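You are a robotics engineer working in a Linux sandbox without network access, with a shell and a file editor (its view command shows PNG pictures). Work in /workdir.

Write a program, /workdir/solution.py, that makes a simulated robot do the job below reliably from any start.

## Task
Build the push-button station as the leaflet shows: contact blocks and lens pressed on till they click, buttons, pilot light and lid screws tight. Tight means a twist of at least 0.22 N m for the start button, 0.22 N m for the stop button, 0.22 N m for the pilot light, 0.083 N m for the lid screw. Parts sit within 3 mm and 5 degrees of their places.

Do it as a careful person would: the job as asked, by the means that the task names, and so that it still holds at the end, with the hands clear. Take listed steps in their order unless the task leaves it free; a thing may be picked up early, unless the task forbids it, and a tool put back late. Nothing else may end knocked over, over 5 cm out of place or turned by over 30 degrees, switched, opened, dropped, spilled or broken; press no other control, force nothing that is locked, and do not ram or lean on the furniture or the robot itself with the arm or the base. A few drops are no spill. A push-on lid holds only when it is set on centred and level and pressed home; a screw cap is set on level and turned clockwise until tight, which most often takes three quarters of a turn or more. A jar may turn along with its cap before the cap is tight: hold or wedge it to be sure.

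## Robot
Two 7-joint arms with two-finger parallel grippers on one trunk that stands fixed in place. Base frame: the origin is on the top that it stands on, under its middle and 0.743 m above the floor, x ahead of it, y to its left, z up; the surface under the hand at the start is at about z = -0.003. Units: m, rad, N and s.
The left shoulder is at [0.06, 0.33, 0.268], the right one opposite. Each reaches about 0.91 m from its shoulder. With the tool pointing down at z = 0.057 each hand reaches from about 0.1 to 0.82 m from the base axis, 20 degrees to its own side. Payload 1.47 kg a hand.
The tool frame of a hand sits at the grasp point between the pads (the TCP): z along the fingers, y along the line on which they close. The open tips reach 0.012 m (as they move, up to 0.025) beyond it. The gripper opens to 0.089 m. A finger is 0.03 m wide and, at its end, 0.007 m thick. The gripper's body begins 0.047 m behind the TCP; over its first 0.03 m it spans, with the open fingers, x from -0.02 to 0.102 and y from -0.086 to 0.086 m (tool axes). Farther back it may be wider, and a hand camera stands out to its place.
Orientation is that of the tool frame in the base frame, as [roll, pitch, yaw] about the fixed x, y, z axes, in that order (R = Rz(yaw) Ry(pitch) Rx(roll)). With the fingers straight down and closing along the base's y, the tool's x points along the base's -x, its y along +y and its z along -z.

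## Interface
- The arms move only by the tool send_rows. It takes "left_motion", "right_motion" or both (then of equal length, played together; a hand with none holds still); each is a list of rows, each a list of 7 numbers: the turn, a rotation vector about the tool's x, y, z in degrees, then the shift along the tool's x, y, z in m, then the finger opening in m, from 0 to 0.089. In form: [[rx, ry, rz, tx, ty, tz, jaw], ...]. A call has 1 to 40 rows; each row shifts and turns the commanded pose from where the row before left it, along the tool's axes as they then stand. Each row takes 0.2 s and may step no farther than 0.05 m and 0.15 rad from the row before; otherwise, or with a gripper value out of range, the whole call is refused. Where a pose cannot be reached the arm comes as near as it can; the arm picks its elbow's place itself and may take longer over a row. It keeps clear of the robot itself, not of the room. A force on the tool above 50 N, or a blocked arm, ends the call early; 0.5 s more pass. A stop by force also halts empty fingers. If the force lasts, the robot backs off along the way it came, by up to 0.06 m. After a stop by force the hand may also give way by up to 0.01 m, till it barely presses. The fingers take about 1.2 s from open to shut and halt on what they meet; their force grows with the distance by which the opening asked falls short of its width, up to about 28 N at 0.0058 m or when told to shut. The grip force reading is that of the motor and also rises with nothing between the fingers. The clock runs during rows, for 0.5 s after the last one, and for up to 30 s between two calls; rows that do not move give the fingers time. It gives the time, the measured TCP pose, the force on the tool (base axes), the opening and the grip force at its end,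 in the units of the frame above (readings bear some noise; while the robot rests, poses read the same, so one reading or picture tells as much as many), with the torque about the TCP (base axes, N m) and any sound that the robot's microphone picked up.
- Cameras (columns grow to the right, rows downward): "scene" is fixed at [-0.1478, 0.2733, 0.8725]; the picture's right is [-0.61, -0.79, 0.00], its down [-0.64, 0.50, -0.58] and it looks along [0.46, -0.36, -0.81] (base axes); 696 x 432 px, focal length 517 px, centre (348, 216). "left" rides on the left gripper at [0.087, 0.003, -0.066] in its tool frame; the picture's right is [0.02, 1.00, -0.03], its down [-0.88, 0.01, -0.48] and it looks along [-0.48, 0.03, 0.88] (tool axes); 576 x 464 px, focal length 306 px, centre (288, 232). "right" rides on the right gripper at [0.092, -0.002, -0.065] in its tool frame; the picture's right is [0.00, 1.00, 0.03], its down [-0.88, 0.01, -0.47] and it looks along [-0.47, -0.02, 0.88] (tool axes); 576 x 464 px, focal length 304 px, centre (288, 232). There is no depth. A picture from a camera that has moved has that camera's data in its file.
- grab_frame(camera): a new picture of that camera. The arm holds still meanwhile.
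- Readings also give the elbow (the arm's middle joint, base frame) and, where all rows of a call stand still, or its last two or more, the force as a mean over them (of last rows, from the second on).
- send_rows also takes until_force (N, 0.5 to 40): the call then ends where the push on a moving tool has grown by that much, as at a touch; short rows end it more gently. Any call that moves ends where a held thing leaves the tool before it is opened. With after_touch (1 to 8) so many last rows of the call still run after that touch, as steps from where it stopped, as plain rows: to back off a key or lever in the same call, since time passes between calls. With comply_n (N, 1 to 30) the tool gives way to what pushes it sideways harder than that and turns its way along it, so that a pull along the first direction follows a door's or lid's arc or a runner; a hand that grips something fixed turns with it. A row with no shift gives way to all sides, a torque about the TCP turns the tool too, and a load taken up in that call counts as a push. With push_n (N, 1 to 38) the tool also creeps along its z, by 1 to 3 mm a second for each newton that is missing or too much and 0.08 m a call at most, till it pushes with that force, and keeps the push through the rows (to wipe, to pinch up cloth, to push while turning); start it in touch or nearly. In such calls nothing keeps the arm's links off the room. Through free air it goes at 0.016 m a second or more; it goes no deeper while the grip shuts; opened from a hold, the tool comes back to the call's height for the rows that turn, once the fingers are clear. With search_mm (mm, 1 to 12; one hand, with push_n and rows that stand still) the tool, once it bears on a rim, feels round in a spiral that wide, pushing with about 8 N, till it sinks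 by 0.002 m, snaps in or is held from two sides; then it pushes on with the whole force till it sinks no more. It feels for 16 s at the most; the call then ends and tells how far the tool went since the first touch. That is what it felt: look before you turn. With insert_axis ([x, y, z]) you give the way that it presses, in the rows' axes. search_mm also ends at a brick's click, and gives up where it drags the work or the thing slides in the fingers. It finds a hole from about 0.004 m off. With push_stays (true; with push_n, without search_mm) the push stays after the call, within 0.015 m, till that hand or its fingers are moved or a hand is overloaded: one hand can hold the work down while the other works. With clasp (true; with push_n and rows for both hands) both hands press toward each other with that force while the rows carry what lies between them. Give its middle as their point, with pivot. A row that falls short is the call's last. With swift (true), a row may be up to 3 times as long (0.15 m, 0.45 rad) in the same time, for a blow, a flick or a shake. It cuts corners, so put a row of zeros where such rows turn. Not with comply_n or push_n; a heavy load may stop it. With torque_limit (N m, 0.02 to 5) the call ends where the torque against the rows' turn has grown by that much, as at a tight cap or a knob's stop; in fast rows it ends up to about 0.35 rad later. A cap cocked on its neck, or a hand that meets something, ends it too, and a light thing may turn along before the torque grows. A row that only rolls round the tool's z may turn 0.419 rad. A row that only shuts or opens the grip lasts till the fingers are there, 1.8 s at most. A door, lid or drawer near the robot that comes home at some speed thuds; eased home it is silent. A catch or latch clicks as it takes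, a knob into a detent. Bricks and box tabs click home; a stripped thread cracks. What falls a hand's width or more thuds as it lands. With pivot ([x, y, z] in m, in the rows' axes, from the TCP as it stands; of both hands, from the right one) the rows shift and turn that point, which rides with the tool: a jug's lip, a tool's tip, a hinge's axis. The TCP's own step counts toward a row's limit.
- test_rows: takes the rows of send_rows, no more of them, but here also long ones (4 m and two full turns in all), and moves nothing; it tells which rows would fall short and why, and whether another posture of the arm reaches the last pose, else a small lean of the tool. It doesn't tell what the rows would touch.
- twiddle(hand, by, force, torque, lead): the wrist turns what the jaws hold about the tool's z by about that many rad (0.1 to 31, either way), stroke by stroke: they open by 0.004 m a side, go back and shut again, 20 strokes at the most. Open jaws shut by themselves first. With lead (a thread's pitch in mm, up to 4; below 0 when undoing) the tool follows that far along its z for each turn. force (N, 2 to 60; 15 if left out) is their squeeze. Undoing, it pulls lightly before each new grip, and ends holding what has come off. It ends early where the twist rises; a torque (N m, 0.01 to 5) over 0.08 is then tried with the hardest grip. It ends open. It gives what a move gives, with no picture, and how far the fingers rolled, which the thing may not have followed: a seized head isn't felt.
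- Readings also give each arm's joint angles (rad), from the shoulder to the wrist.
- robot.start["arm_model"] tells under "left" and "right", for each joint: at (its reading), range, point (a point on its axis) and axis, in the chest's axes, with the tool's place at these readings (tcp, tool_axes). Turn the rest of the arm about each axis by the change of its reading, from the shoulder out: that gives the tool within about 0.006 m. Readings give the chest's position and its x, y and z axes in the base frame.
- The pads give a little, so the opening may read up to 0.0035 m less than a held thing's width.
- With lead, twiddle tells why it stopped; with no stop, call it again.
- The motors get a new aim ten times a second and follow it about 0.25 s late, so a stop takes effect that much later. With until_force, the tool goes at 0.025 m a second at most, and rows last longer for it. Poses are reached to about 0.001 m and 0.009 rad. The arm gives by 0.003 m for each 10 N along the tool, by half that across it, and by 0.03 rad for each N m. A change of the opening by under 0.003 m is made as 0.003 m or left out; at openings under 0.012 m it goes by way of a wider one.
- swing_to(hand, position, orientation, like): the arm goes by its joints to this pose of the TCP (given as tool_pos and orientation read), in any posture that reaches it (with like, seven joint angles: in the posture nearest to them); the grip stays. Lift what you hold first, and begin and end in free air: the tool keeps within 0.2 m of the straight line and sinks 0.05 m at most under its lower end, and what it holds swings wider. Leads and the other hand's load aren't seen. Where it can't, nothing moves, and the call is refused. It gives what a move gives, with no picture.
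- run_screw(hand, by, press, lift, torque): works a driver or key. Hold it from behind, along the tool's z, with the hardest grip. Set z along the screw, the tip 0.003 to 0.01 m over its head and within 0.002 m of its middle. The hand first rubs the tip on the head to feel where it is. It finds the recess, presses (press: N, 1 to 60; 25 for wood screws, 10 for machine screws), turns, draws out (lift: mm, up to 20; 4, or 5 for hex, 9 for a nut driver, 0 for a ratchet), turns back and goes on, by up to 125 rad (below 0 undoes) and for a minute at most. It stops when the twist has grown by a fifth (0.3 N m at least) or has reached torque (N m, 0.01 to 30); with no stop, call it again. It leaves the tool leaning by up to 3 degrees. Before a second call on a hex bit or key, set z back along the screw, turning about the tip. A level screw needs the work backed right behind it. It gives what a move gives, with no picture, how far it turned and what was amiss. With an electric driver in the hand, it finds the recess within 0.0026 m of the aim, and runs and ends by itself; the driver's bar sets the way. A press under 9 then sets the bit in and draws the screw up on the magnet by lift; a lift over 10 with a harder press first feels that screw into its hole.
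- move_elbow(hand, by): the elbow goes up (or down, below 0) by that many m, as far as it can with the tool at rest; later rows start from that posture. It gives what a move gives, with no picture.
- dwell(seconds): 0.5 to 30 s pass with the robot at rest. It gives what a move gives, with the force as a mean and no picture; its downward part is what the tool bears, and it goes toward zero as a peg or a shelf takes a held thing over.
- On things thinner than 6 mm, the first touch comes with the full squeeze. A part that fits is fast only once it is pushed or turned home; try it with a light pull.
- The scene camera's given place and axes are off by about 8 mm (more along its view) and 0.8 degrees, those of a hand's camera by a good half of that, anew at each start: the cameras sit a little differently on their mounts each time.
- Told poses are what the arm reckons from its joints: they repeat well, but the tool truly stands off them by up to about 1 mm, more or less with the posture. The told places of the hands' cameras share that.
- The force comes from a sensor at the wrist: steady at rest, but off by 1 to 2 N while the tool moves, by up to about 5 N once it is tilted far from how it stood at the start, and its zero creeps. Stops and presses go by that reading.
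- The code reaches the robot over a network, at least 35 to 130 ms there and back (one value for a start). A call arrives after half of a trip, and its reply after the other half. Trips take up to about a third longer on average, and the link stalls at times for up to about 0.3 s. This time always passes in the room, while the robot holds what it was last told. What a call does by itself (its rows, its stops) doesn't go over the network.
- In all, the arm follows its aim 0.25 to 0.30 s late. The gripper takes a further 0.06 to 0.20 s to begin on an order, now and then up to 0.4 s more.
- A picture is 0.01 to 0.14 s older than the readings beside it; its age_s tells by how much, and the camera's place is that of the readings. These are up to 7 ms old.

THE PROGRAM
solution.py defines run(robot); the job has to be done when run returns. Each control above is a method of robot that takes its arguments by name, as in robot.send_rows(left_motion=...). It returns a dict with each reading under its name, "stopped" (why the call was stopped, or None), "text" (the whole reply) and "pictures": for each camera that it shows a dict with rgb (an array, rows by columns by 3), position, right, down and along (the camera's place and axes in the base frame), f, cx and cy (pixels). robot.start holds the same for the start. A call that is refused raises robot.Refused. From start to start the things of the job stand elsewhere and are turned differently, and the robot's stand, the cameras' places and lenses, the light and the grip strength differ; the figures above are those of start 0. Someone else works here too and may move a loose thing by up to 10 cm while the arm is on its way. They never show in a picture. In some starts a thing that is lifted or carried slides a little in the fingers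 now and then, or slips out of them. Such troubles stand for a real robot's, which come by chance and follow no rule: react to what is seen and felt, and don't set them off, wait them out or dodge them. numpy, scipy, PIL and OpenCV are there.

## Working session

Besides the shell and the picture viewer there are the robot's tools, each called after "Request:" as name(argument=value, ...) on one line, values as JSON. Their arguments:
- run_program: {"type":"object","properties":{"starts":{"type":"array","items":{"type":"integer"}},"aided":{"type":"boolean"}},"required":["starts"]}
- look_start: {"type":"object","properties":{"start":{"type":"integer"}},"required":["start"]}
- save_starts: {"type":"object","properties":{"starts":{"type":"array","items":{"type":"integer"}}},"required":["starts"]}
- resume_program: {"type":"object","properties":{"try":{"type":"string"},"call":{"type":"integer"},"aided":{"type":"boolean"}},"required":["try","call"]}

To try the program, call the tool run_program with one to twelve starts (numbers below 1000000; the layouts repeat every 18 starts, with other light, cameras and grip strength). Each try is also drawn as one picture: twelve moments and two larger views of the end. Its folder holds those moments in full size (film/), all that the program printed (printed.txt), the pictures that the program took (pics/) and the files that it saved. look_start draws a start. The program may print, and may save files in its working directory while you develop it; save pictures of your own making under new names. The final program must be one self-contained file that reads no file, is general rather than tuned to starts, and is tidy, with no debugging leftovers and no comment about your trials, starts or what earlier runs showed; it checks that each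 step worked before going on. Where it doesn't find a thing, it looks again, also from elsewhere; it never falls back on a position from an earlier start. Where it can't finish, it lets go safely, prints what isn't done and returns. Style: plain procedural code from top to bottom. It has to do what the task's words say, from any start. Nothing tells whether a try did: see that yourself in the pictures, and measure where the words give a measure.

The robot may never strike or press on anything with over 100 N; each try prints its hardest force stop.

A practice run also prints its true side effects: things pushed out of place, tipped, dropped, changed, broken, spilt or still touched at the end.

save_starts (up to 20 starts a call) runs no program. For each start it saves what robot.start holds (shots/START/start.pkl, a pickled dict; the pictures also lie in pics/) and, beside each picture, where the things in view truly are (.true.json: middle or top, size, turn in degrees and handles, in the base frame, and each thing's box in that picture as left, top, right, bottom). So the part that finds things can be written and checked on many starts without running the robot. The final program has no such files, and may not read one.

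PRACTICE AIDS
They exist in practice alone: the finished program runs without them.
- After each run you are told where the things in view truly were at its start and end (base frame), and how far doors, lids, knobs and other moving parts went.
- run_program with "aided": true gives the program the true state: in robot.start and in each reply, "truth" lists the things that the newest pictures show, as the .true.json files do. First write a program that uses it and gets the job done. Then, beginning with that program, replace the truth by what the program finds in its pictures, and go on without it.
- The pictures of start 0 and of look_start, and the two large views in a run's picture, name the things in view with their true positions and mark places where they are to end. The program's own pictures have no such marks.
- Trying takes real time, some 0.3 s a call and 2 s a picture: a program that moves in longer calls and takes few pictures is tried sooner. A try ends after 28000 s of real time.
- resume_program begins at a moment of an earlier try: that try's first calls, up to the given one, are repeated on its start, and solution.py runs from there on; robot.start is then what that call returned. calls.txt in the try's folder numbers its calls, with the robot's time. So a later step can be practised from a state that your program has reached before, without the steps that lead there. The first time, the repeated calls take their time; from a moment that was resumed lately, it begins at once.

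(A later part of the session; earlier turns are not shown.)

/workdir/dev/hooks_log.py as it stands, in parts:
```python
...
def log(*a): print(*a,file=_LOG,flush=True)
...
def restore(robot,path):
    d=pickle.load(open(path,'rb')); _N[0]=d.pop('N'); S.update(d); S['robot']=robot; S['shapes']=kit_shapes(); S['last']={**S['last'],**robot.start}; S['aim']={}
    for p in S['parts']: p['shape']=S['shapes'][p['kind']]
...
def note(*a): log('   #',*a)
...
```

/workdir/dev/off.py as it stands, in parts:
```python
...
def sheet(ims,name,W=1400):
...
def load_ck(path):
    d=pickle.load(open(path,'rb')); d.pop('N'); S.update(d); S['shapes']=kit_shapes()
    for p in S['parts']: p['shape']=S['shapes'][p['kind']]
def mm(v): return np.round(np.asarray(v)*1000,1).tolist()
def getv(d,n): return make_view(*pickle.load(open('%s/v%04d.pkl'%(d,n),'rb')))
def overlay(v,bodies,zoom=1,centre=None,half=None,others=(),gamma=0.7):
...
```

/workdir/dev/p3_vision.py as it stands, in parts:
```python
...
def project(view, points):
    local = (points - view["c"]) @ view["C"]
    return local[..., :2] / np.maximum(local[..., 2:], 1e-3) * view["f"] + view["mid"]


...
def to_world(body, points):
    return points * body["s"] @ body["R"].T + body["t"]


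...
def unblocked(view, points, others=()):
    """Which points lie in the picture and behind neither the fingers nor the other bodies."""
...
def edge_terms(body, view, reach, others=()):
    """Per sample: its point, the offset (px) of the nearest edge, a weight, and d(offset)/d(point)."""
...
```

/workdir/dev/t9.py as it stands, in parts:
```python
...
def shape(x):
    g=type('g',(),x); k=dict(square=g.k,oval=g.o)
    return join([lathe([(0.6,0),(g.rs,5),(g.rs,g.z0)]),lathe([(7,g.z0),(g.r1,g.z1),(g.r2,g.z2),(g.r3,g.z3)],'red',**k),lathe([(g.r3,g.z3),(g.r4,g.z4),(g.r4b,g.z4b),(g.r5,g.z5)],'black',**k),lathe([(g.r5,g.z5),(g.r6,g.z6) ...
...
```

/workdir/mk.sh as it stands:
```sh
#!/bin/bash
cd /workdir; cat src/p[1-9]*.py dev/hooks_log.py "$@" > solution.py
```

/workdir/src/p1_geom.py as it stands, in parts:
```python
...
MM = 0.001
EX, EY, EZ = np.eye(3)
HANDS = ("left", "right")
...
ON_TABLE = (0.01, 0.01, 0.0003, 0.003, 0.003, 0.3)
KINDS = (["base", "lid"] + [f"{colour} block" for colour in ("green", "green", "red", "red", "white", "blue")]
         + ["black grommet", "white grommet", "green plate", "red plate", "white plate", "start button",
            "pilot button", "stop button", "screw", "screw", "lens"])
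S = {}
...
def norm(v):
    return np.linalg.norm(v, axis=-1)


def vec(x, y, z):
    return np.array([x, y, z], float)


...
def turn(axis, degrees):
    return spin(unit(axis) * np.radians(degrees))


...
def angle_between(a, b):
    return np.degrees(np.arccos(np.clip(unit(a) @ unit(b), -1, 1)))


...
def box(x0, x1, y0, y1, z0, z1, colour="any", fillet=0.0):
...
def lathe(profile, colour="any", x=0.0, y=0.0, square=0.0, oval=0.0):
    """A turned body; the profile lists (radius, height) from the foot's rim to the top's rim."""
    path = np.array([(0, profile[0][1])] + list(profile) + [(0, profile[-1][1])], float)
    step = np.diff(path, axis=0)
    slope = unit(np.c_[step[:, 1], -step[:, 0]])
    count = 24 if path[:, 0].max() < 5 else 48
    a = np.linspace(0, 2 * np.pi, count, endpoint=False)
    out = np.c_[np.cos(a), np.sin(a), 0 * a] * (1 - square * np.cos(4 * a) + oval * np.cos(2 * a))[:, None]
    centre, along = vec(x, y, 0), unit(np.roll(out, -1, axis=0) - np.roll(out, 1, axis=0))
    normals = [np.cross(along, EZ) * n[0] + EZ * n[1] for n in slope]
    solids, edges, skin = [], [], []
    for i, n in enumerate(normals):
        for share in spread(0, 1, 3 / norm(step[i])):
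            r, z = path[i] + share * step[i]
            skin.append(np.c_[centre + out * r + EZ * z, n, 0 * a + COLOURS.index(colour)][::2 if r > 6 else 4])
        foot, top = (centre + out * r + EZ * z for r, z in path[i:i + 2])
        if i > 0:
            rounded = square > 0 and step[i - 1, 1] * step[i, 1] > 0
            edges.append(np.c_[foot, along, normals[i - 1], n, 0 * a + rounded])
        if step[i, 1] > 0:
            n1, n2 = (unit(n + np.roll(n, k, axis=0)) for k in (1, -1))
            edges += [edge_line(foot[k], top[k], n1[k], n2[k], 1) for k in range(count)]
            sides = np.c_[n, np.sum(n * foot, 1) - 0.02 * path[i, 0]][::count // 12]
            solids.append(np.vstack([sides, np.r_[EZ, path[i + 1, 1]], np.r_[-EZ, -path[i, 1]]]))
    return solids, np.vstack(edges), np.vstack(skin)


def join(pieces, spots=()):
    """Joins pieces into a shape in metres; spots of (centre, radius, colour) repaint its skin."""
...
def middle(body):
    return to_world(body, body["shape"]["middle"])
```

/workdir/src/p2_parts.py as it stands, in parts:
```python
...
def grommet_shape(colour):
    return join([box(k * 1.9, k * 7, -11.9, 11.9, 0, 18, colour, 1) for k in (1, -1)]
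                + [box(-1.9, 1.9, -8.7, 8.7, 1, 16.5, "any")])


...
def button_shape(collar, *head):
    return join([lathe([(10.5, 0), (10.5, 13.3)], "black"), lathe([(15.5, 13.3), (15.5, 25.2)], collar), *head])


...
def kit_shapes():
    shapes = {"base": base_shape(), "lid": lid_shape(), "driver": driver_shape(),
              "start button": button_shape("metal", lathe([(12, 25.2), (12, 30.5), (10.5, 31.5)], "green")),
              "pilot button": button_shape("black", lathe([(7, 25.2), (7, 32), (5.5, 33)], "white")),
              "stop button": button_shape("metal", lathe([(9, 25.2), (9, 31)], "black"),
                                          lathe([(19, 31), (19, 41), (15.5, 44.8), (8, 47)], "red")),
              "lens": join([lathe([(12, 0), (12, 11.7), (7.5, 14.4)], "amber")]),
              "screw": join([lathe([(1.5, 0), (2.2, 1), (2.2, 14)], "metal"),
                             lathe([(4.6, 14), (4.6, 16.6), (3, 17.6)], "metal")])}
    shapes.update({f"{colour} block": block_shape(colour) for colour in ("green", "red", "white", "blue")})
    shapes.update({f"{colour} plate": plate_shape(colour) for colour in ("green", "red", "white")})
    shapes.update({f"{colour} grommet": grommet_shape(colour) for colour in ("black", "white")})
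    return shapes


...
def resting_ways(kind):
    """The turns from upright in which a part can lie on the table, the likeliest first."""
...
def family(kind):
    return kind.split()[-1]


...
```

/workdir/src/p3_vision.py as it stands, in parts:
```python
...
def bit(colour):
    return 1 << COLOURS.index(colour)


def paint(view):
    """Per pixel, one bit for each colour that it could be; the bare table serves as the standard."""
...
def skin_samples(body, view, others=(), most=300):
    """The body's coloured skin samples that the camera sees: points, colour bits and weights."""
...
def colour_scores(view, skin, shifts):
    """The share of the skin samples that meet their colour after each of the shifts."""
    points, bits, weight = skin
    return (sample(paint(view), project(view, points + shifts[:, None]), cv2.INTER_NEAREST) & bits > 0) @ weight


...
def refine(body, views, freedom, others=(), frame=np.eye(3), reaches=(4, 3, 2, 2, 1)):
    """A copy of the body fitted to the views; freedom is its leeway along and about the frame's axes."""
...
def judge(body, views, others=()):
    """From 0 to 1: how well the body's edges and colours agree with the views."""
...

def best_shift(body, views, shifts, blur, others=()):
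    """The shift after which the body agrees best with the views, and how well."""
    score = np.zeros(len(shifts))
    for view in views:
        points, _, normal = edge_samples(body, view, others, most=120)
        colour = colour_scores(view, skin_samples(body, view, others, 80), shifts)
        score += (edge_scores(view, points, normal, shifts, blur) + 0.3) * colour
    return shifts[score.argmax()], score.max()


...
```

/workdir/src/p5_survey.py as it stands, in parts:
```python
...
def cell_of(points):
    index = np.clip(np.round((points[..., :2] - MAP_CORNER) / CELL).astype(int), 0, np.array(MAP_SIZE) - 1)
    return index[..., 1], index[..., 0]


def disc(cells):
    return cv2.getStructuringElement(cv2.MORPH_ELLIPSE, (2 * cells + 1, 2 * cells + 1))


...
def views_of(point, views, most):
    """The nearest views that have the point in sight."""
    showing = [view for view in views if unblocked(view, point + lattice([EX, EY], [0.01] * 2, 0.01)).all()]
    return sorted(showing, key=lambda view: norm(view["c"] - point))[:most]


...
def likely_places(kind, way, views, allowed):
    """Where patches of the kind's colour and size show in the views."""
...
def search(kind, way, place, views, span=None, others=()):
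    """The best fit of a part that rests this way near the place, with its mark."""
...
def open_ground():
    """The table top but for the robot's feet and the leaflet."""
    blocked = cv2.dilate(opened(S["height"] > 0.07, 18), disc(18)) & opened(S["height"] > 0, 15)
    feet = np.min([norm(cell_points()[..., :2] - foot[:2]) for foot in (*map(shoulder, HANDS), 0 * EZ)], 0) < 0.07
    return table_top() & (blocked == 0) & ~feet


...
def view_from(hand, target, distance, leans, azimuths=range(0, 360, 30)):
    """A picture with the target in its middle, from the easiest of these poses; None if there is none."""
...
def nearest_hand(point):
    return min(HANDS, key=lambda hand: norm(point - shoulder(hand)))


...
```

```bash
cd /workdir && export OMP_NUM_THREADS=1 OPENBLAS_NUM_THREADS=1; cat >> dev/off.py <<'E'
def rdir(k): return '/workdir/runs/%s_start%d'%('034' if 1<=k<=9 else '035',k)
NAMES={'button box base':'base','button box lid':'lid','cable grommet':'black grommet','blanking grommet':'white grommet','pilot light':'pilot button','amber lens':'lens','lid screw':'screw','red screwdriver':'driver'}
def truths(k):
    out={}
    for f in sorted(glob.glob(rdir(k)+'/t*.pkl')):
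        for t in pickle.load(open(f,'rb')):
            t['kind']=NAMES.get(t['name'],t['name'].replace('contact ','').replace('legend ','')); out[(t['name'],round(t['centre'][0],2),round(t['centre'][1],2))]=t
    return list(out.values())
def load(k,ck='survey'):
    d=rdir(k); load_ck(d+'/ck_%s.pkl'%ck); N=pickle.load(open(d+'/ck_survey.pkl','rb'))['N']
    ns=sorted(int(f[-8:-4]) for f in glob.glob(d+'/v*.pkl')); vs=[]
    for n in ns: v=getv(d,n); v['n']=n; vs.append(v)
    return [v for v in vs if v['n']<=N],[v for v in vs if v['n']>N]
E
cat > dev/t11.py <<'E'
exec(open('/workdir/dev/off.py').read())
names=set()
for k in range(18):
    load_ck(rdir(k)+'/ck_survey.pkl'); T=truths(k); out=[]
    for p in S['parts']:
        if p['kind']=='screw': continue
        c=[t for t in T if t['kind']==p['kind']]
        if p['t'] is None: out.append(p['kind']+' NONE'); continue
        e=min(norm((middle(p)-t['centre'])[:2]) for t in c)
        if e>0.004 or p['mark']<0.34: out.append('%s e%.0f m%.2f'%(p['kind'],e*1000,p['mark']))
    names|={t['kind'] for t in T}
    sc=[t['size'][0] for t in T if t['kind']=='base'][0]/0.2
    print(k,'s %.3f/%.3f'%(S['scale'],sc),out,'| screws',[t['centre'] for t in T if t['kind']=='screw'],'| drv',[(t['size'],t['tilt'],round(t['foot_top_z'][0]-S['table'],3)) for t in T if t['kind']=='driver'],[(t['kind'],t['tilt']) for t in T if t['tilt'] not in (0,80,90) and t['kind']!='driver'])
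print(names-set(KINDS))
E
python dev/t11.py
```

```text
0 s 0.972/0.975 ['base e1 m0.34', 'pilot button e2 m0.34'] | screws [] | drv [] []Traceback (most recent call last):
  File "/workdir/dev/t11.py", line 9, in <module>
    e=min(norm((middle(p)-t['centre'])[:2]) for t in c)
ValueError: min() iterable argument is empty
```

```bash
cd /workdir && export OMP_NUM_THREADS=1 OPENBLAS_NUM_THREADS=1; sed -i "s/e=min(norm((middle(p)-t\['centre'\])\[:2\]) for t in c)/e=min([norm((middle(p)-t['centre'])[:2]) for t in c],default=-.001)/" dev/t11.py; python dev/t11.py
```

```text
0 s 0.972/0.975 ['base e1 m0.34', 'pilot button e2 m0.34'] | screws [] | drv [] []
1 s 1.069/1.070 ['lid e16 m0.43', 'black grommet e1 m0.31', 'white grommet e481 m0.39', 'start button NONE', 'pilot button e2 m0.33', 'lens e-1 m0.30'] | screws [] | drv [] []
2 s 1.037/1.040 [] | screws [[0.381, -0.104, 0.003]] | drv [] [('screw', 79)]
3 s 1.003/1.010 ['pilot button e1 m0.33'] | screws [] | drv [] []
4 s 0.936/0.935 ['base e0 m0.23', 'lid e0 m0.33', 'start button NONE', 'pilot button e1 m0.32', 'stop button e1 m0.31'] | screws [] | drv [] []
5 s 0.939/0.940 [] | screws [] | drv [] []
6 s 0.957/0.955 ['base e1 m0.27', 'white grommet e532 m0.42', 'start button e1 m0.31'] | screws [] | drv [] []
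7 s 1.055/1.055 [] | screws [] | drv [] []
8 s 1.081/1.080 ['lid e1 m0.31', 'black grommet e1 m0.34', 'white grommet e340 m0.29', 'pilot button NONE', 'stop button e1 m0.30'] | screws [] | drv [] []
9 s 1.020/1.020 [] | screws [] | drv [] []
10 s 1.033/1.035 ['base e0 m0.27', 'pilot button e2 m0.29'] | screws [] | drv [] []
11 s 1.054/1.055 ['base e1 m0.29'] | screws [] | drv [] []
12 s 0.957/0.955 ['base e0 m0.31'] | screws [[0.433, -0.512, -0.002]] | drv [] [('green plate', 18)]
13 s 1.030/1.030 ['base e1 m0.31', 'lid e1 m0.29', 'green plate NONE'] | screws [] | drv [] []
14 s 1.018/1.020 ['white grommet e476 m0.43'] | screws [] | drv [] []
15 s 0.998/1.000 ['white grommet e483 m0.35', 'stop button e2 m0.31'] | screws [] | drv [] []
16 s 1.014/1.015 ['base e1 m0.34'] | screws [] | drv [] []
17 s 1.046/1.045 ['white grommet e404 m0.43'] | screws [] | drv [] [('green plate', 5)]
set()
```

```bash
cd /workdir && export OMP_NUM_THREADS=1 OPENBLAS_NUM_THREADS=1; cat > dev/t12.py <<'E'
exec(open('/workdir/dev/off.py').read())
ims=[]
def tile(v,bs,c,txt,half=35,zoom=2):
    im=overlay(v,bs,zoom,c,half); cv2.putText(im,txt,(2,10),0,0.35,(255,255,0),1); ims.append(im)
for k in (1,6,8,14,15,17):
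    vs,cl=load(k); p=S['parts'][9]; T=[t for t in truths(k) if t['kind']=='white grommet'][0]; c=np.array(T['centre'])
    tile(views_of(middle(p),vs,1)[0],[p],middle(p),'%d false %.2f'%(k,p['mark']))
    near=views_of(c,vs,3); f=search('white grommet',np.eye(3),c,near) if near else None
    lp=likely_places('white grommet',np.eye(3),vs,open_ground())
    print(k,mm(middle(p)),len(near),f and round(f['mark'],2),open_ground()[cell_of(c)],np.flatnonzero(norm((lp-c)[:,:2])<0.012))
    if near: tile(near[0],[f],c,'true %.2f'%f['mark'])
for k,kind in ((1,'start button'),(4,'start button'),(8,'pilot button')):
    vs,cl=load(k); c=np.array([t for t in truths(k) if t['kind']==kind][0]['centre'])
    for V in (vs,cl):
        near=views_of(c,V,3); f=search(kind,np.eye(3),c,near); print(k,kind,f['mark'],[(round(edge_terms(f,v,3)[2].mean(),2),round(colour_scores(v,skin_samples(f,v),np.zeros((1,3)))[0],2)) for v in near])
        tile(near[0],[f],c,'%d %.2f'%(k,f['mark']),*((28,5) if V is vs else (56,2)))
vs,cl=load(1); p=S['parts'][1]
for v in views_of(middle(p),vs,3): tile(v,[p],middle(p),'lid',140,1)
sheet(ims,'a',1400)
E
python dev/t12.py
```

```text
1 [17.8, 722.3, 2.1] 3 0.25 True [0]
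6 [505.2, -247.7, 4.1] 3 0.27 True [0]
8 [555.8, -381.0, 6.8] 3 0.25 True [0]
14 [501.7, -259.6, 4.1] 3 0.32 True [0]
15 [15.1, 668.1, 4.8] 3 0.25 True [0]
17 [552.0, 276.2, 5.2] 3 0.39 True [0]
1 start button 0.2599851282891352 [(np.float64(0.39), np.float64(0.31)), (np.float64(0.64), np.float64(0.39)), (np.float64(0.57), np.float64(0.75))]
1 start button 0.33516106582000554 [(np.float64(0.23), np.float64(0.79)), (np.float64(0.55), np.float64(0.77)), (np.float64(0.53), np.float64(0.78))]
4 start button 0.27578419245102265 [(np.float64(0.37), np.float64(0.63)), (np.float64(0.49), np.float64(0.69)), (np.float64(0.48), np.float64(0.56))]
4 start button 0.3242572427072836 [(np.float64(0.43), np.float64(0.69)), (np.float64(0.5), np.float64(0.69)), (np.float64(0.58), np.float64(0.61))]
8 pilot button 0.2626910411874474 [(np.float64(0.35), np.float64(0.81)), (np.float64(0.38), np.float64(0.86)), (np.float64(0.27), np.float64(0.69))]
8 pilot button 0.2401094717603466 [(np.float64(0.32), np.float64(1.0)), (np.float64(0.25), np.float64(0.99)), (np.float64(0.18), np.float64(0.95))]
```

View /workdir/v/a.png

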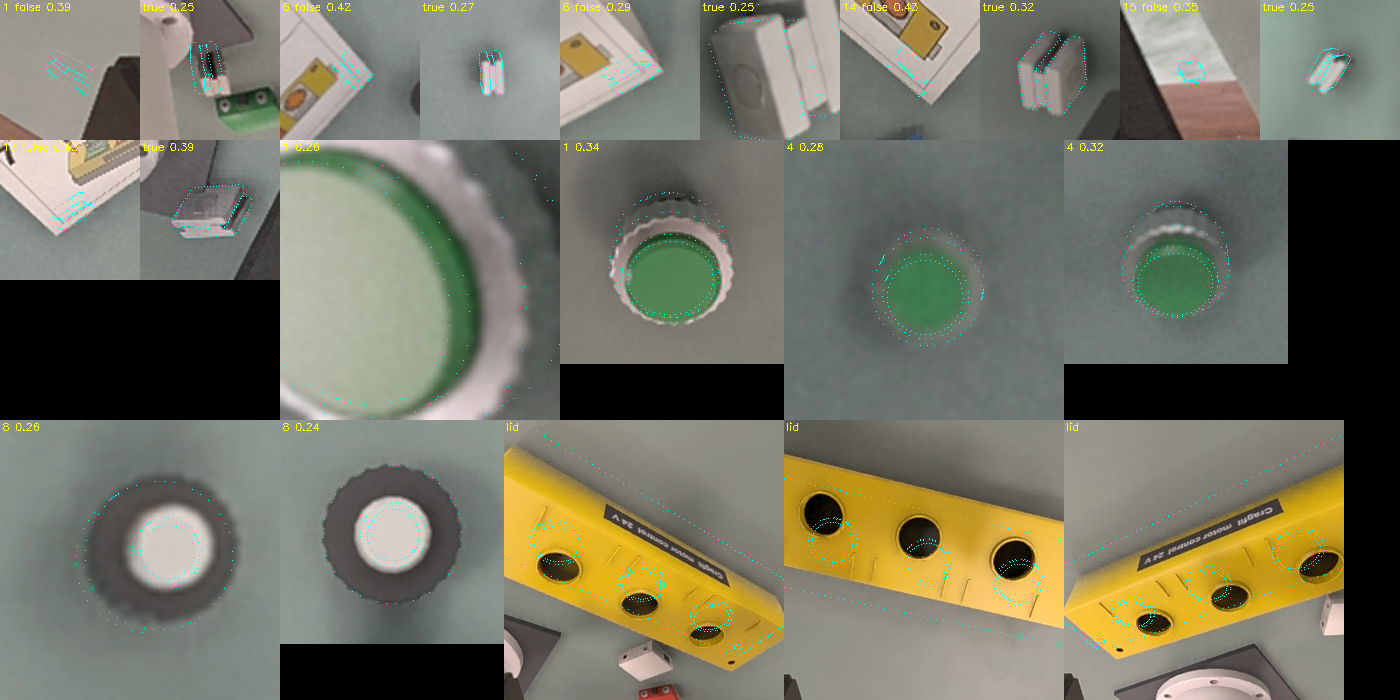

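```bash
cd /workdir && export OMP_NUM_THREADS=1 OPENBLAS_NUM_THREADS=1; cat > dev/t13.py <<'E'
# dataset of near views per kind
exec(open('/workdir/dev/off.py').read())
D=[]
for k in range(18):
    if k==1: continue
    vs,cl=load(k)
    for t in truths(k):
        kind=t['kind']; c=np.array(t['centre'])
        if family(kind) not in ('grommet','button','lens'): continue
        for hand in HANDS:
            near=[v for v in views_of(c,[v for v in vs+cl if v['hand']==hand],4) if norm(v['c']-c)<0.27 and unblocked(v,c[None],S['parts'][:2]).all()]
            if len(near)<2: continue
            f=search(kind,resting_ways(kind)[0],c,near,span=0.004)
            D.append((k,kind,[v['n'] for v in near],norm(near[0]['c']-c),f['t'],f['R'],f['mark']))
pickle.dump(D,open('dev/near.pkl','wb'))
ims=[]
for kind in ('white grommet','black grommet','pilot button','start button','stop button','lens'):
    E=sorted([d for d in D if d[1]==kind],key=lambda d:d[3]); print(kind,len(E),np.round([d[6] for d in E],2))
    for d in E[:4]:
        load_ck(rdir(d[0])+'/ck_survey.pkl'); v=getv(rdir(d[0]),d[2][0]); b=dict(kind=kind,shape=S['shapes'][kind],t=d[4],R=d[5])
        ims.append(overlay(v,[b],2,middle(b),58))
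sheet(ims,'a',1400)
E
python dev/t13.py
```

```text
white grommet 3 [0.51 0.45 0.46]
black grommet 3 [0.65 0.37 0.37]
pilot button 2 [0.24 0.32]
start button 2 [0.35 0.32]
stop button 0 []
lens 0 []
```

View /workdir/v/a.png

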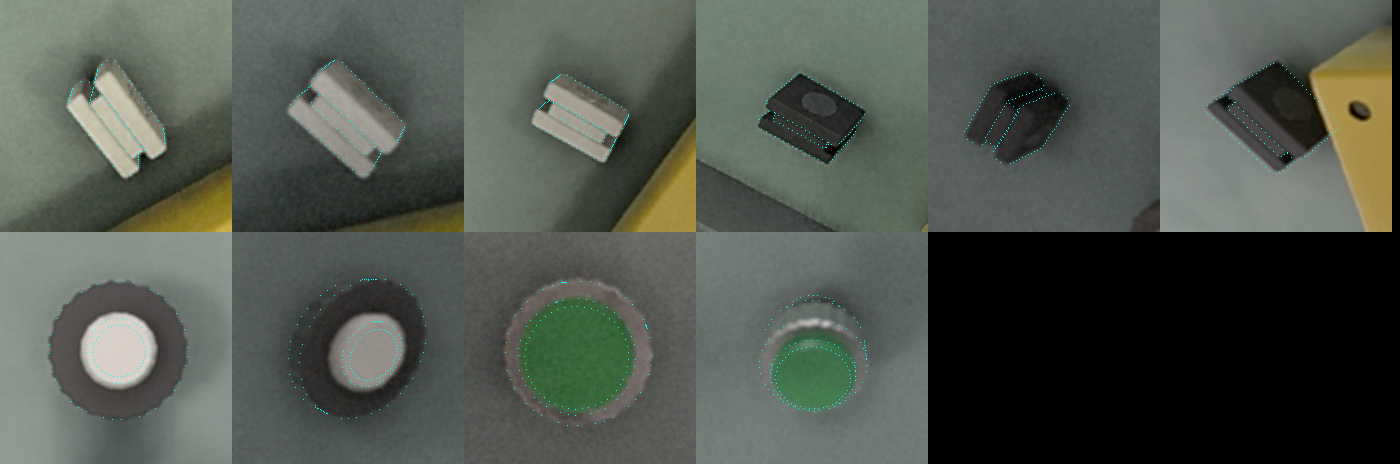

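```bash
cd /workdir && grep CHECK runs/035_start14/log.txt; cat > dev/e9.py <<'E'
def run(robot):
    restore(robot,'/workdir/runs/035_start14/ck_end.pkl'); P=S['parts']
    for p in (P[13],P[14],P[15],P[18],dict(P[9],t=vec(.206,.114,-.005))):
        note(p['kind']); hand=nearest_hand(p['t'])
        for first,leans in ((0,(-35,-25,-10)),(90,(-10,0)),(180,(-35,-25,-10)),(270,(20,0))):
            view_from(hand,middle(p),0.125,leans,range(first,first+90,15)) or view_from(hand,middle(p),0.16,leans,range(first,first+90,15))
E
./mk.sh dev/e9.py
```

```text
CHECKPOINT survey 52
CHECKPOINT end 74
```

Request:
resume_program(try="035_start14", call=74)

```text
start 14: the program ran to its end; ended at 235 s after 55 calls; force stops 0; side effects: none; picture: runs/036_start14/film.png
truly, at the start (base frame, m): button box base middle [0.281, -0.101, 0.022], turned -81.0 degrees; cable grommet middle [0.14, -0.084, 0.004], turned -35.0 degrees; blanking grommet middle [0.206, 0.114, 0.004], turned 154.0 degrees; button box lid middle [0.364, 0.156, 0.013], turned 89.0 degrees; green legend plate middle [0.497, -0.408, -0.004], turned 85.0 degrees; red legend plate middle [0.36, -0.103, -0.004], turned -14.0 degrees; white legend plate middle [0.085, -0.152, -0.004], turned -94.0 degrees; green contact block middle [0.346, -0.03, 0.0], turned -112.0 degrees; red contact block middle [0.439, -0.004, 0.0], turned -140.0 degrees; red contact block middle [0.03, 0.227, 0.0], turned 49.0 degrees; white contact block middle [0.292, 0.115, 0.0], turned -61.0 degrees; blue contact block middle [0.455, -0.292, 0.0], turned -30.0 degrees; start button middle [0.18, -0.401, 0.01], turned -85.0 degrees; stop button middle [0.415, -0.239, 0.012], turned -106.0 degrees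; pilot light middle [0.365, -0.412, 0.011], turned 146.0 degrees; amber lens middle [0.213, 0.02, 0.002], turned 125.0 degrees
truly, at the end (base frame, m): button box base middle [0.281, -0.101, 0.022], turned -81.0 degrees; cable grommet middle [0.14, -0.084, 0.004], turned -35.0 degrees; blanking grommet middle [0.206, 0.114, 0.004], turned 154.0 degrees; button box lid middle [0.364, 0.156, 0.013], turned 89.0 degrees; green legend plate middle [0.497, -0.408, -0.004], turned 85.0 degrees; red legend plate middle [0.36, -0.103, -0.004], turned -14.0 degrees; white legend plate middle [0.085, -0.152, -0.004], turned -94.0 degrees; green contact block middle [0.346, -0.03, 0.0], turned -112.0 degrees; green contact block middle [0.209, 0.234, 0.0], turned 64.0 degrees; red contact block middle [0.439, -0.004, 0.0], turned -140.0 degrees; red contact block middle [0.03, 0.227, 0.0], turned 49.0 degrees; white contact block middle [0.292, 0.115, 0.0], turned -61.0 degrees; blue contact block middle [0.455, -0.292, 0.0], turned -30.0 degrees; start button middle [0.18, -0.401, 0.01], turned -85.0 degrees; stop button middle [0.415, -0.239, 0.012], turned -106.0 degrees; pilot light middle [0.365, -0.412, 0.011], turned 146.0 degrees
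```

```bash
cd /workdir && export OMP_NUM_THREADS=1 OPENBLAS_NUM_THREADS=1; cat > dev/t14.py <<'E'
exec(open('/workdir/dev/off.py').read())
load_ck('runs/035_start14/ck_end.pkl'); G={}
for l in open('runs/036_start14/log.txt'):
    if l.startswith('   #'): kind=l[5:].strip(); G[kind]=[]
    elif ' snap ' in l: G[kind].append(getv('runs/036_start14',int(l.split()[0])))
def fitk(kind):
    c=np.array([t for t in truths(14) if t['kind']==kind][0]['centre']); return search(kind,resting_ways(kind)[0],c,G[kind],span=0.005)
if __name__=='__main__':
    ims=[]
    for kind,V in G.items():
        f=fitk(kind); print(kind,len(V),f['mark'],mm(f['t']))
        ims+=[overlay(v,[f],2,middle(f),70) for v in V]
    sheet(ims,'a',1400)
E
python dev/t14.py
```

```text
start button 2 0.4753844068358938 [179.7, -401.6, -5.1]
pilot button 1 0.41528244211265686 [363.6, -414.0, -5.1]
stop button 4 0.3375275134398964 [392.1, -243.4, 8.5]
lens 4 0.3471037945596459 [213.0, 19.9, -5.6]
white grommet 4 0.41219842281558994 [206.0, 113.5, -5.3]
```

View /workdir/v/a.png

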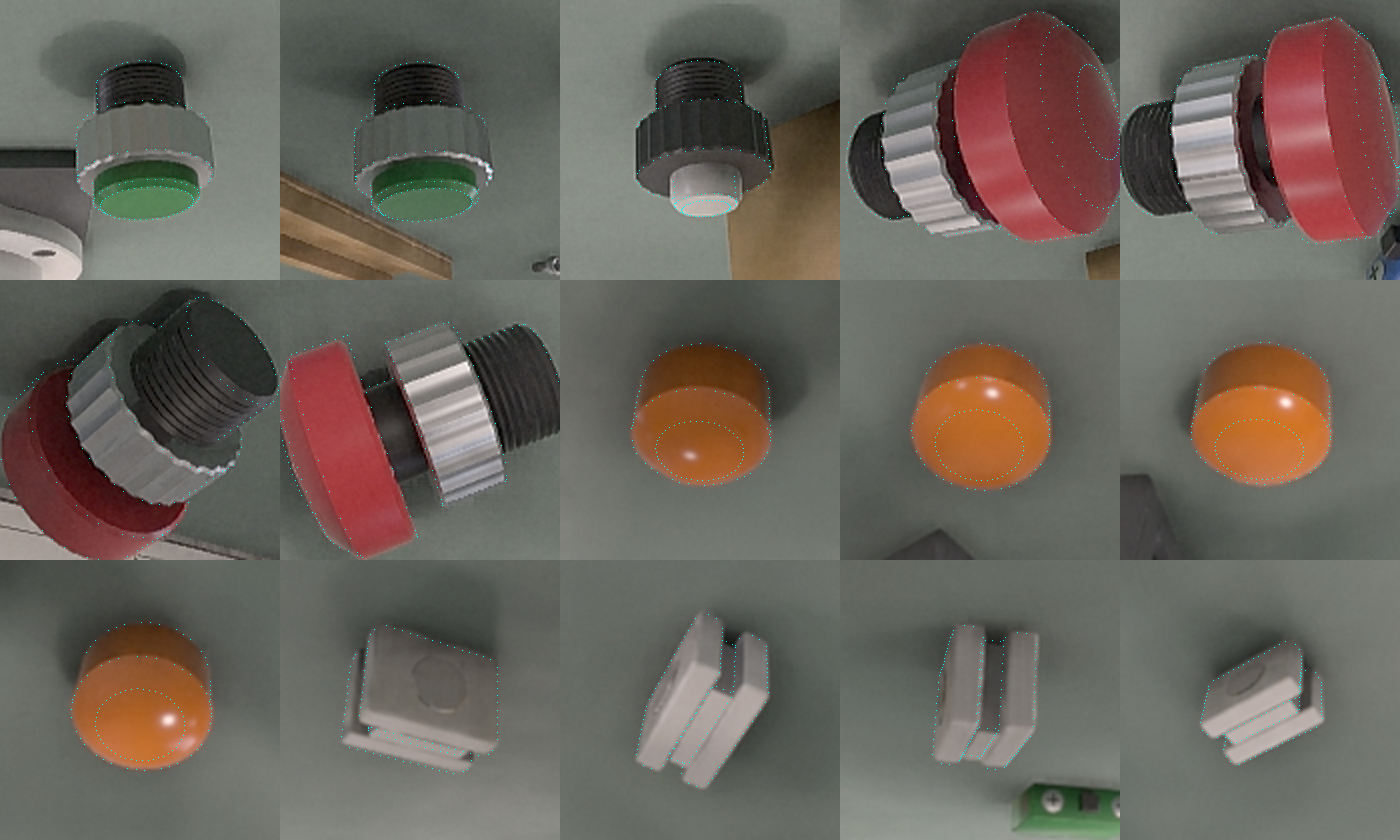

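```bash
cd /workdir && export OMP_NUM_THREADS=1 OPENBLAS_NUM_THREADS=1; python - <<'E'
p='src/p1_geom.py'; s=open(p).read()
s=s.replace('''            rounded = square > 0 and step[i - 1, 1] * step[i, 1] > 0
            edges.append(np.c_[foot, along, normals[i - 1], n, 0 * a + rounded])''','''            edges.append(np.c_[foot, along, normals[i - 1], n, 0 * a + (slope[i - 1] @ slope[i] > 0.75)])''')
open(p,'w').write(s)
E
cat > dev/t15.py <<'E'
__name__='x'; exec(open('/workdir/dev/t14.py').read())
D=pickle.load(open('dev/near.pkl','rb'))
sets={k:[] for k in G}
for kind in G: sets[kind].append(({**fitk(kind),'scale':S['scale']},G[kind]))
for d in D:
    kind=d[1].replace('black g','white g')
    load_ck(rdir(d[0])+'/ck_survey.pkl'); sets[kind].append((dict(kind=kind,t=d[4],R=d[5],scale=S['scale']),[getv(rdir(d[0]),n) for n in d[2]]))
def btn(g,*head): return join([lathe([(g.r0,0),(g.r0,g.z1)]),lathe([(g.r1,g.z1),(g.r1,g.z2)]),*head])
B=dict(r0=10.5,z1=13.3,r1=15.2,z2=25.2)
M={'start button':(dict(B,r2=12,z3=30.5,r3=10.5,z4=32),lambda g:btn(g,lathe([(g.r2,g.z2),(g.r2,g.z3),(g.r3,g.z4)]))),
'pilot button':(dict(B,r2=8,z3=32,r3=7,z4=33),lambda g:btn(g,lathe([(g.r2,g.z2),(g.r2,g.z3),(g.r3,g.z4)]))),
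'stop button':(dict(B,r2=9,z3=32,r3=19,r4=19,z4=41,r5=12,z5=45.5,z6=48),lambda g:btn(g,lathe([(g.r2,g.z2),(g.r2,g.z3)]),lathe([(g.r3,g.z3),(g.r4,g.z4),(g.r5,g.z5),(1,g.z6)]))),
'lens':(dict(r0=12,r1=12,z1=11.7,r2=7.5,z2=14,z3=15),lambda g:join([lathe([(g.r0,0),(g.r1,g.z1),(g.r2,g.z2),(1,g.z3)])])),
'white grommet':(dict(a=1.9,b=7,c=11.9,h=18,f=1,n=8.7,t=16.5),lambda g:join([box(k*g.a,k*g.b,-g.c,g.c,0,g.h,'any',g.f) for k in (1,-1)]+[box(-g.a,g.a,-g.n,g.n,1,g.t)]))}
for kind,(x,mk) in M.items():
    def ev(x,bs):
        sh=mk(type('g',(),x)); bs=[refine({**b,'shape':sh},V,ON_TABLE if kind!='stop button' else (.01,.01,.001,.02,.02,.3),reaches=(3,2)) for b,(_,V) in zip(bs,sets[kind])]
        return bs,np.mean([edge_terms(b,v,4)[2].mean() for b,(_,V) in zip(bs,sets[kind]) for v in V])
    bs,m=ev(x,[b for b,_ in sets[kind]]); bs,m=ev(x,bs); m0=m
    for d in (.8,.4,.2,.2):
        for n in x:
            for sg in (1,-1):
                while True:
                    y={**x,n:x[n]+sg*d}
                    if y[n]<0.1: break
                    b2,m2=ev(y,bs)
                    if m2>m+1e-3: x,bs,m=y,b2,m2
                    else: break
    print(kind,round(m0,2),round(m,2),{k:round(v,1) for k,v in x.items()},angle_between(bs[0]['R'][:,2],EZ),flush=True)
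print([(t['kind'],np.round(np.array(t['size'])/1.02*1000,1)) for t in truths(14) if t['kind'] in M])
E
time python dev/t15.py
```

```text
start button 0.55 0.69 {'r0': 9.7, 'z1': 14.5, 'r1': 15.4, 'z2': 25.4, 'r2': 11.8, 'z3': 30.1, 'r3': 9.5, 'z4': 32} 0.147384601721201
pilot button 0.54 0.66 {'r0': 10.3, 'z1': 14.1, 'r1': 15.4, 'z2': 26.0, 'r2': 8, 'z3': 31.6, 'r3': 7.8, 'z4': 33} 0.3035179570879691
stop button 0.56 0.71 {'r0': 10.7, 'z1': 13.5, 'r1': 15.6, 'z2': 24.4, 'r2': 12.0, 'z3': 31.8, 'r3': 19, 'r4': 19.0, 'z4': 40.8, 'r5': 13.6, 'z5': 45.1, 'z6': 47.2} 79.78864096637363
lens 0.76 0.85 {'r0': 12, 'r1': 12, 'z1': 10.9, 'r2': 9.1, 'z2': 13.2, 'z3': 15} 0.0252969614299639
white grommet 0.64 0.74 {'a': 2.1, 'b': 6.8, 'c': 11.7, 'h': 17.0, 'f': 0.2, 'n': 8.7, 't': 16.9} 0.16560291831111174
[('white grommet', array([13.7, 23.5, 17.6])), ('start button', array([31.4, 31.4, 31.4])), ('stop button', array([38.2, 38.2, 48. ])), ('pilot button', array([31.4, 31.4, 33.3])), ('lens', array([23.5, 23.5, 14.7]))]
real	0m14.219s
user	0m13.996s
sys	0m0.194s
```

```bash
cd /workdir && export OMP_NUM_THREADS=1 OPENBLAS_NUM_THREADS=1; python - <<'E'
p='src/p2_parts.py'; s=open(p).read()
s=s.replace('''box(k * 1.9, k * 7, -11.9, 11.9, 0, 18, colour, 1) for k in (1, -1)]
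                + [box(-1.9, 1.9, -8.7, 8.7, 1, 16.5, "any")])''','''box(k * 2.05, k * 6.85, -11.75, 11.75, 0, 17.3, colour, 0.4) for k in (1, -1)]
                + [box(-2.05, 2.05, -8.7, 8.7, 1, 17)])''')
s=s.replace('lathe([(10.5, 0), (10.5, 13.3)], "black"), lathe([(15.5, 13.3), (15.5, 25.2)], collar)','lathe([(10.4, 0), (10.4, 13.9)], "black"), lathe([(15.4, 13.9), (15.4, 25.2)], collar)')
s=s.replace('lathe([(12, 25.2), (12, 30.5), (10.5, 31.5)], "green")','lathe([(11.9, 25.2), (11.9, 30.1), (9.5, 31.8)], "green")')
s=s.replace('lathe([(7, 25.2), (7, 32), (5.5, 33)], "white")','lathe([(8, 25.2), (8, 32), (7.5, 33)], "white")')
s=s.replace('lathe([(9, 25.2), (9, 31)], "black")','lathe([(12, 25.2), (12, 31.8)], "black")')
s=s.replace('[(19, 31), (19, 41), (15.5, 44.8), (8, 47)]','[(19, 31.8), (19, 40.8), (13.6, 45.1), (1, 47.6)]')
s=s.replace('[(12, 0), (12, 11.7), (7.5, 14.4)]','[(12, 0), (12, 11), (9.1, 13.2), (1, 15)]')
open(p,'w').write(s)
p='src/p3_vision.py'; s=open(p).read()
s=s.replace('''def best_shift(''','''def surround(body, views, colour):
    """The share of a thin band round the body's outline that shows this colour."""
    shares = []
    for view in views:
        mask = np.zeros(view["rgb"].shape[:2], np.uint8)
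        pixels = np.clip(project(view, to_world(body, body["shape"]["cloud"])), -999, 1999)
        cv2.fillConvexPoly(mask, cv2.convexHull(np.int32(pixels + 0.5)), 1)
        band = paint(view)[cv2.dilate(mask, disc(7)) > cv2.dilate(mask, disc(4))]
        shares.append(np.sum(band & bit(colour) > 0) / (np.sum(band > 0) + 1))
    return np.mean(shares)


def best_shift(''')
open(p,'w').write(s)
E
cat > dev/t16.py <<'E'
exec(open('/workdir/dev/off.py').read())
ims=[]; out={}
for k in range(18):
    load_ck(rdir(k)+'/ck_survey.pkl'); c=None
    for l in open(rdir(k)+'/log.txt'):
        if l.startswith('   # screw'): c=np.array(eval(l[l.index('['):l.index(']')+1]))*MM
        elif l.startswith('   #'): c=None
        elif ' snap ' in l and c is not None:
            v=getv(rdir(k),int(l.split()[0])); f=search('screw',resting_ways('screw')[0],c,[v]); h=surround(f,[v],'table')
            im=overlay(v,[f],1,c,55); im=cv2.resize(im,(116,116)); cv2.putText(im,'%d %.2f %.2f'%(k,f['mark'],h),(2,10),0,0.4,(255,255,0),1); ims.append(im); out.setdefault(k,[]).append((middle(f),f['mark'],h))
pickle.dump(out,open('dev/screws.pkl','wb'))
sheet(ims,'a',1400)
E
python dev/t16.py
```

```text
(no output)
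```

View /workdir/v/a.png

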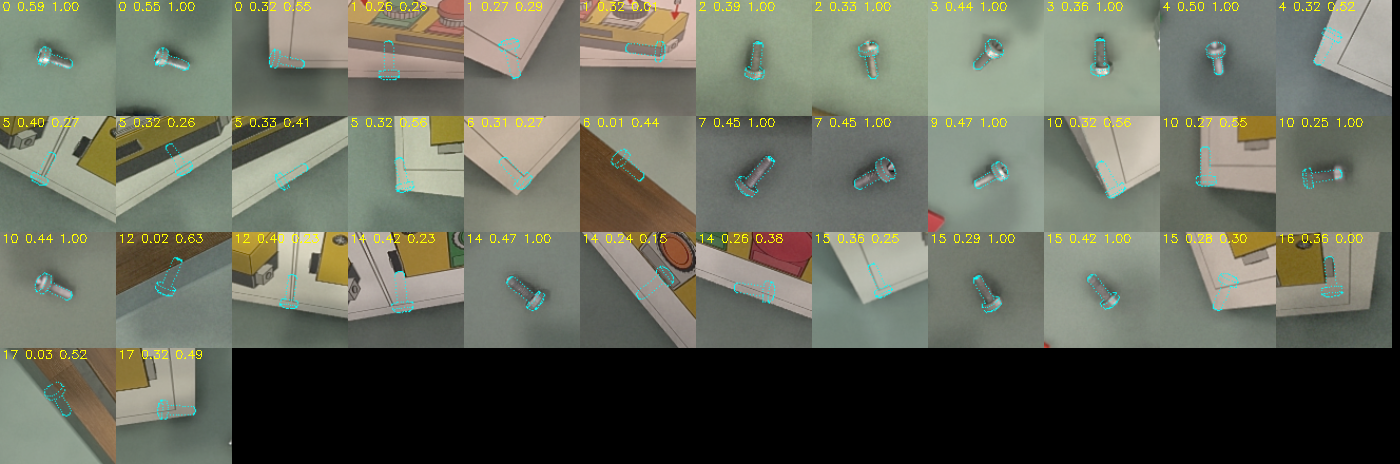

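```bash
cd /workdir && export OMP_NUM_THREADS=1 OPENBLAS_NUM_THREADS=1; cat > dev/t17.py <<'E'
exec(open('/workdir/dev/off.py').read())
ims=[]
for k in range(18):
    load_ck(rdir(k)+'/ck_survey.pkl'); c=None; V=[]
    for l in open(rdir(k)+'/log.txt'):
        if l.startswith('   # driver'): c=c0=np.array(eval(l[l.index('['):l.index(']')+1]))*MM
        elif l.startswith('   #'): c=None
        elif ' snap ' in l and c is not None: V.append(getv(rdir(k),int(l.split()[0])))
    if not V: print(k,'none'); continue
    st=dict(shape=join([box(-18,18,-18,18,-9,70)]),R=np.eye(3),t=vec(*c0[:2],S['table']),scale=1); res=[]
    for sc in (0.94,0.97,1,1.03,1.06):
        r=[]
        for y in range(0,180,45):
            b=dict(kind='driver',shape=S['shapes']['driver'],R=turn(EZ,y),t=vec(*c0[:2],S['table']+0.008),scale=sc)
            b=refine(b,V,(0.01,0.01,0.01,0.1,0.1,0.5),[st],reaches=(16,12,8,6,4,3,2,2)); r.append((judge(b,V,[st]),b))
        res.append(max(r,key=lambda e:e[0]))
    m,b=max(res,key=lambda e:e[0]); print(k,len(V),round(S['scale'],2),np.round([r[0] for r in res],2),b['scale'],mm(b['t'][2]-S['table']),round(angle_between(b['R'][:,2],EZ),1))
    ims.append(overlay(V[0],[b],1,middle(b),115,[st]))
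sheet(ims,'a',1400)
E
python dev/t17.py
```

```text
0 3 0.97 [0.36 0.58 0.7  0.5  0.31] 1 8.5 1.6
1 3 1.07 [0.08 0.07 0.08 0.1  0.28] 1.06 11.8 4.9
2 3 1.04 [0.12 0.13 0.35 0.53 0.59] 1.06 8.5 1.6
3 3 1.0 [0.09 0.31 0.53 0.74 0.5 ] 1.03 9.2 1.7
4 3 0.94 [0.68 0.51 0.35 0.18 0.12] 0.94 11.0 1.4
5 3 0.94 [0.57 0.63 0.41 0.22 0.16] 0.97 7.6 1.7
6 3 0.96 [0.48 0.69 0.5  0.32 0.2 ] 0.97 10.5 1.7
7 3 1.05 [0.07 0.09 0.11 0.23 0.55] 1.06 12.2 1.1
8 3 1.08 [0.07 0.09 0.08 0.18 0.34] 1.06 10.8 1.5
9 3 1.02 [0.11 0.24 0.46 0.64 0.52] 1.03 10.9 2.0
10 3 1.03 [0.09 0.08 0.24 0.57 0.55] 1.03 13.2 2.1
11 3 1.05 [0.09 0.14 0.13 0.31 0.62] 1.06 12.4 1.7
12 3 0.96 [0.44 0.63 0.53 0.39 0.19] 0.97 10.3 1.7
13 3 1.03 [0.1  0.14 0.28 0.56 0.57] 1.06 7.9 1.9
14 3 1.02 [0.09 0.17 0.33 0.66 0.54] 1.03 11.5 1.7
15 3 1.0 [0.11 0.31 0.62 0.6  0.42] 1 12.7 1.3
16 3 1.01 [0.09 0.19 0.43 0.69 0.51] 1.03 10.4 1.7
17 3 1.05 [0.09 0.1  0.19 0.49 0.67] 1.06 11.5 1.6
```

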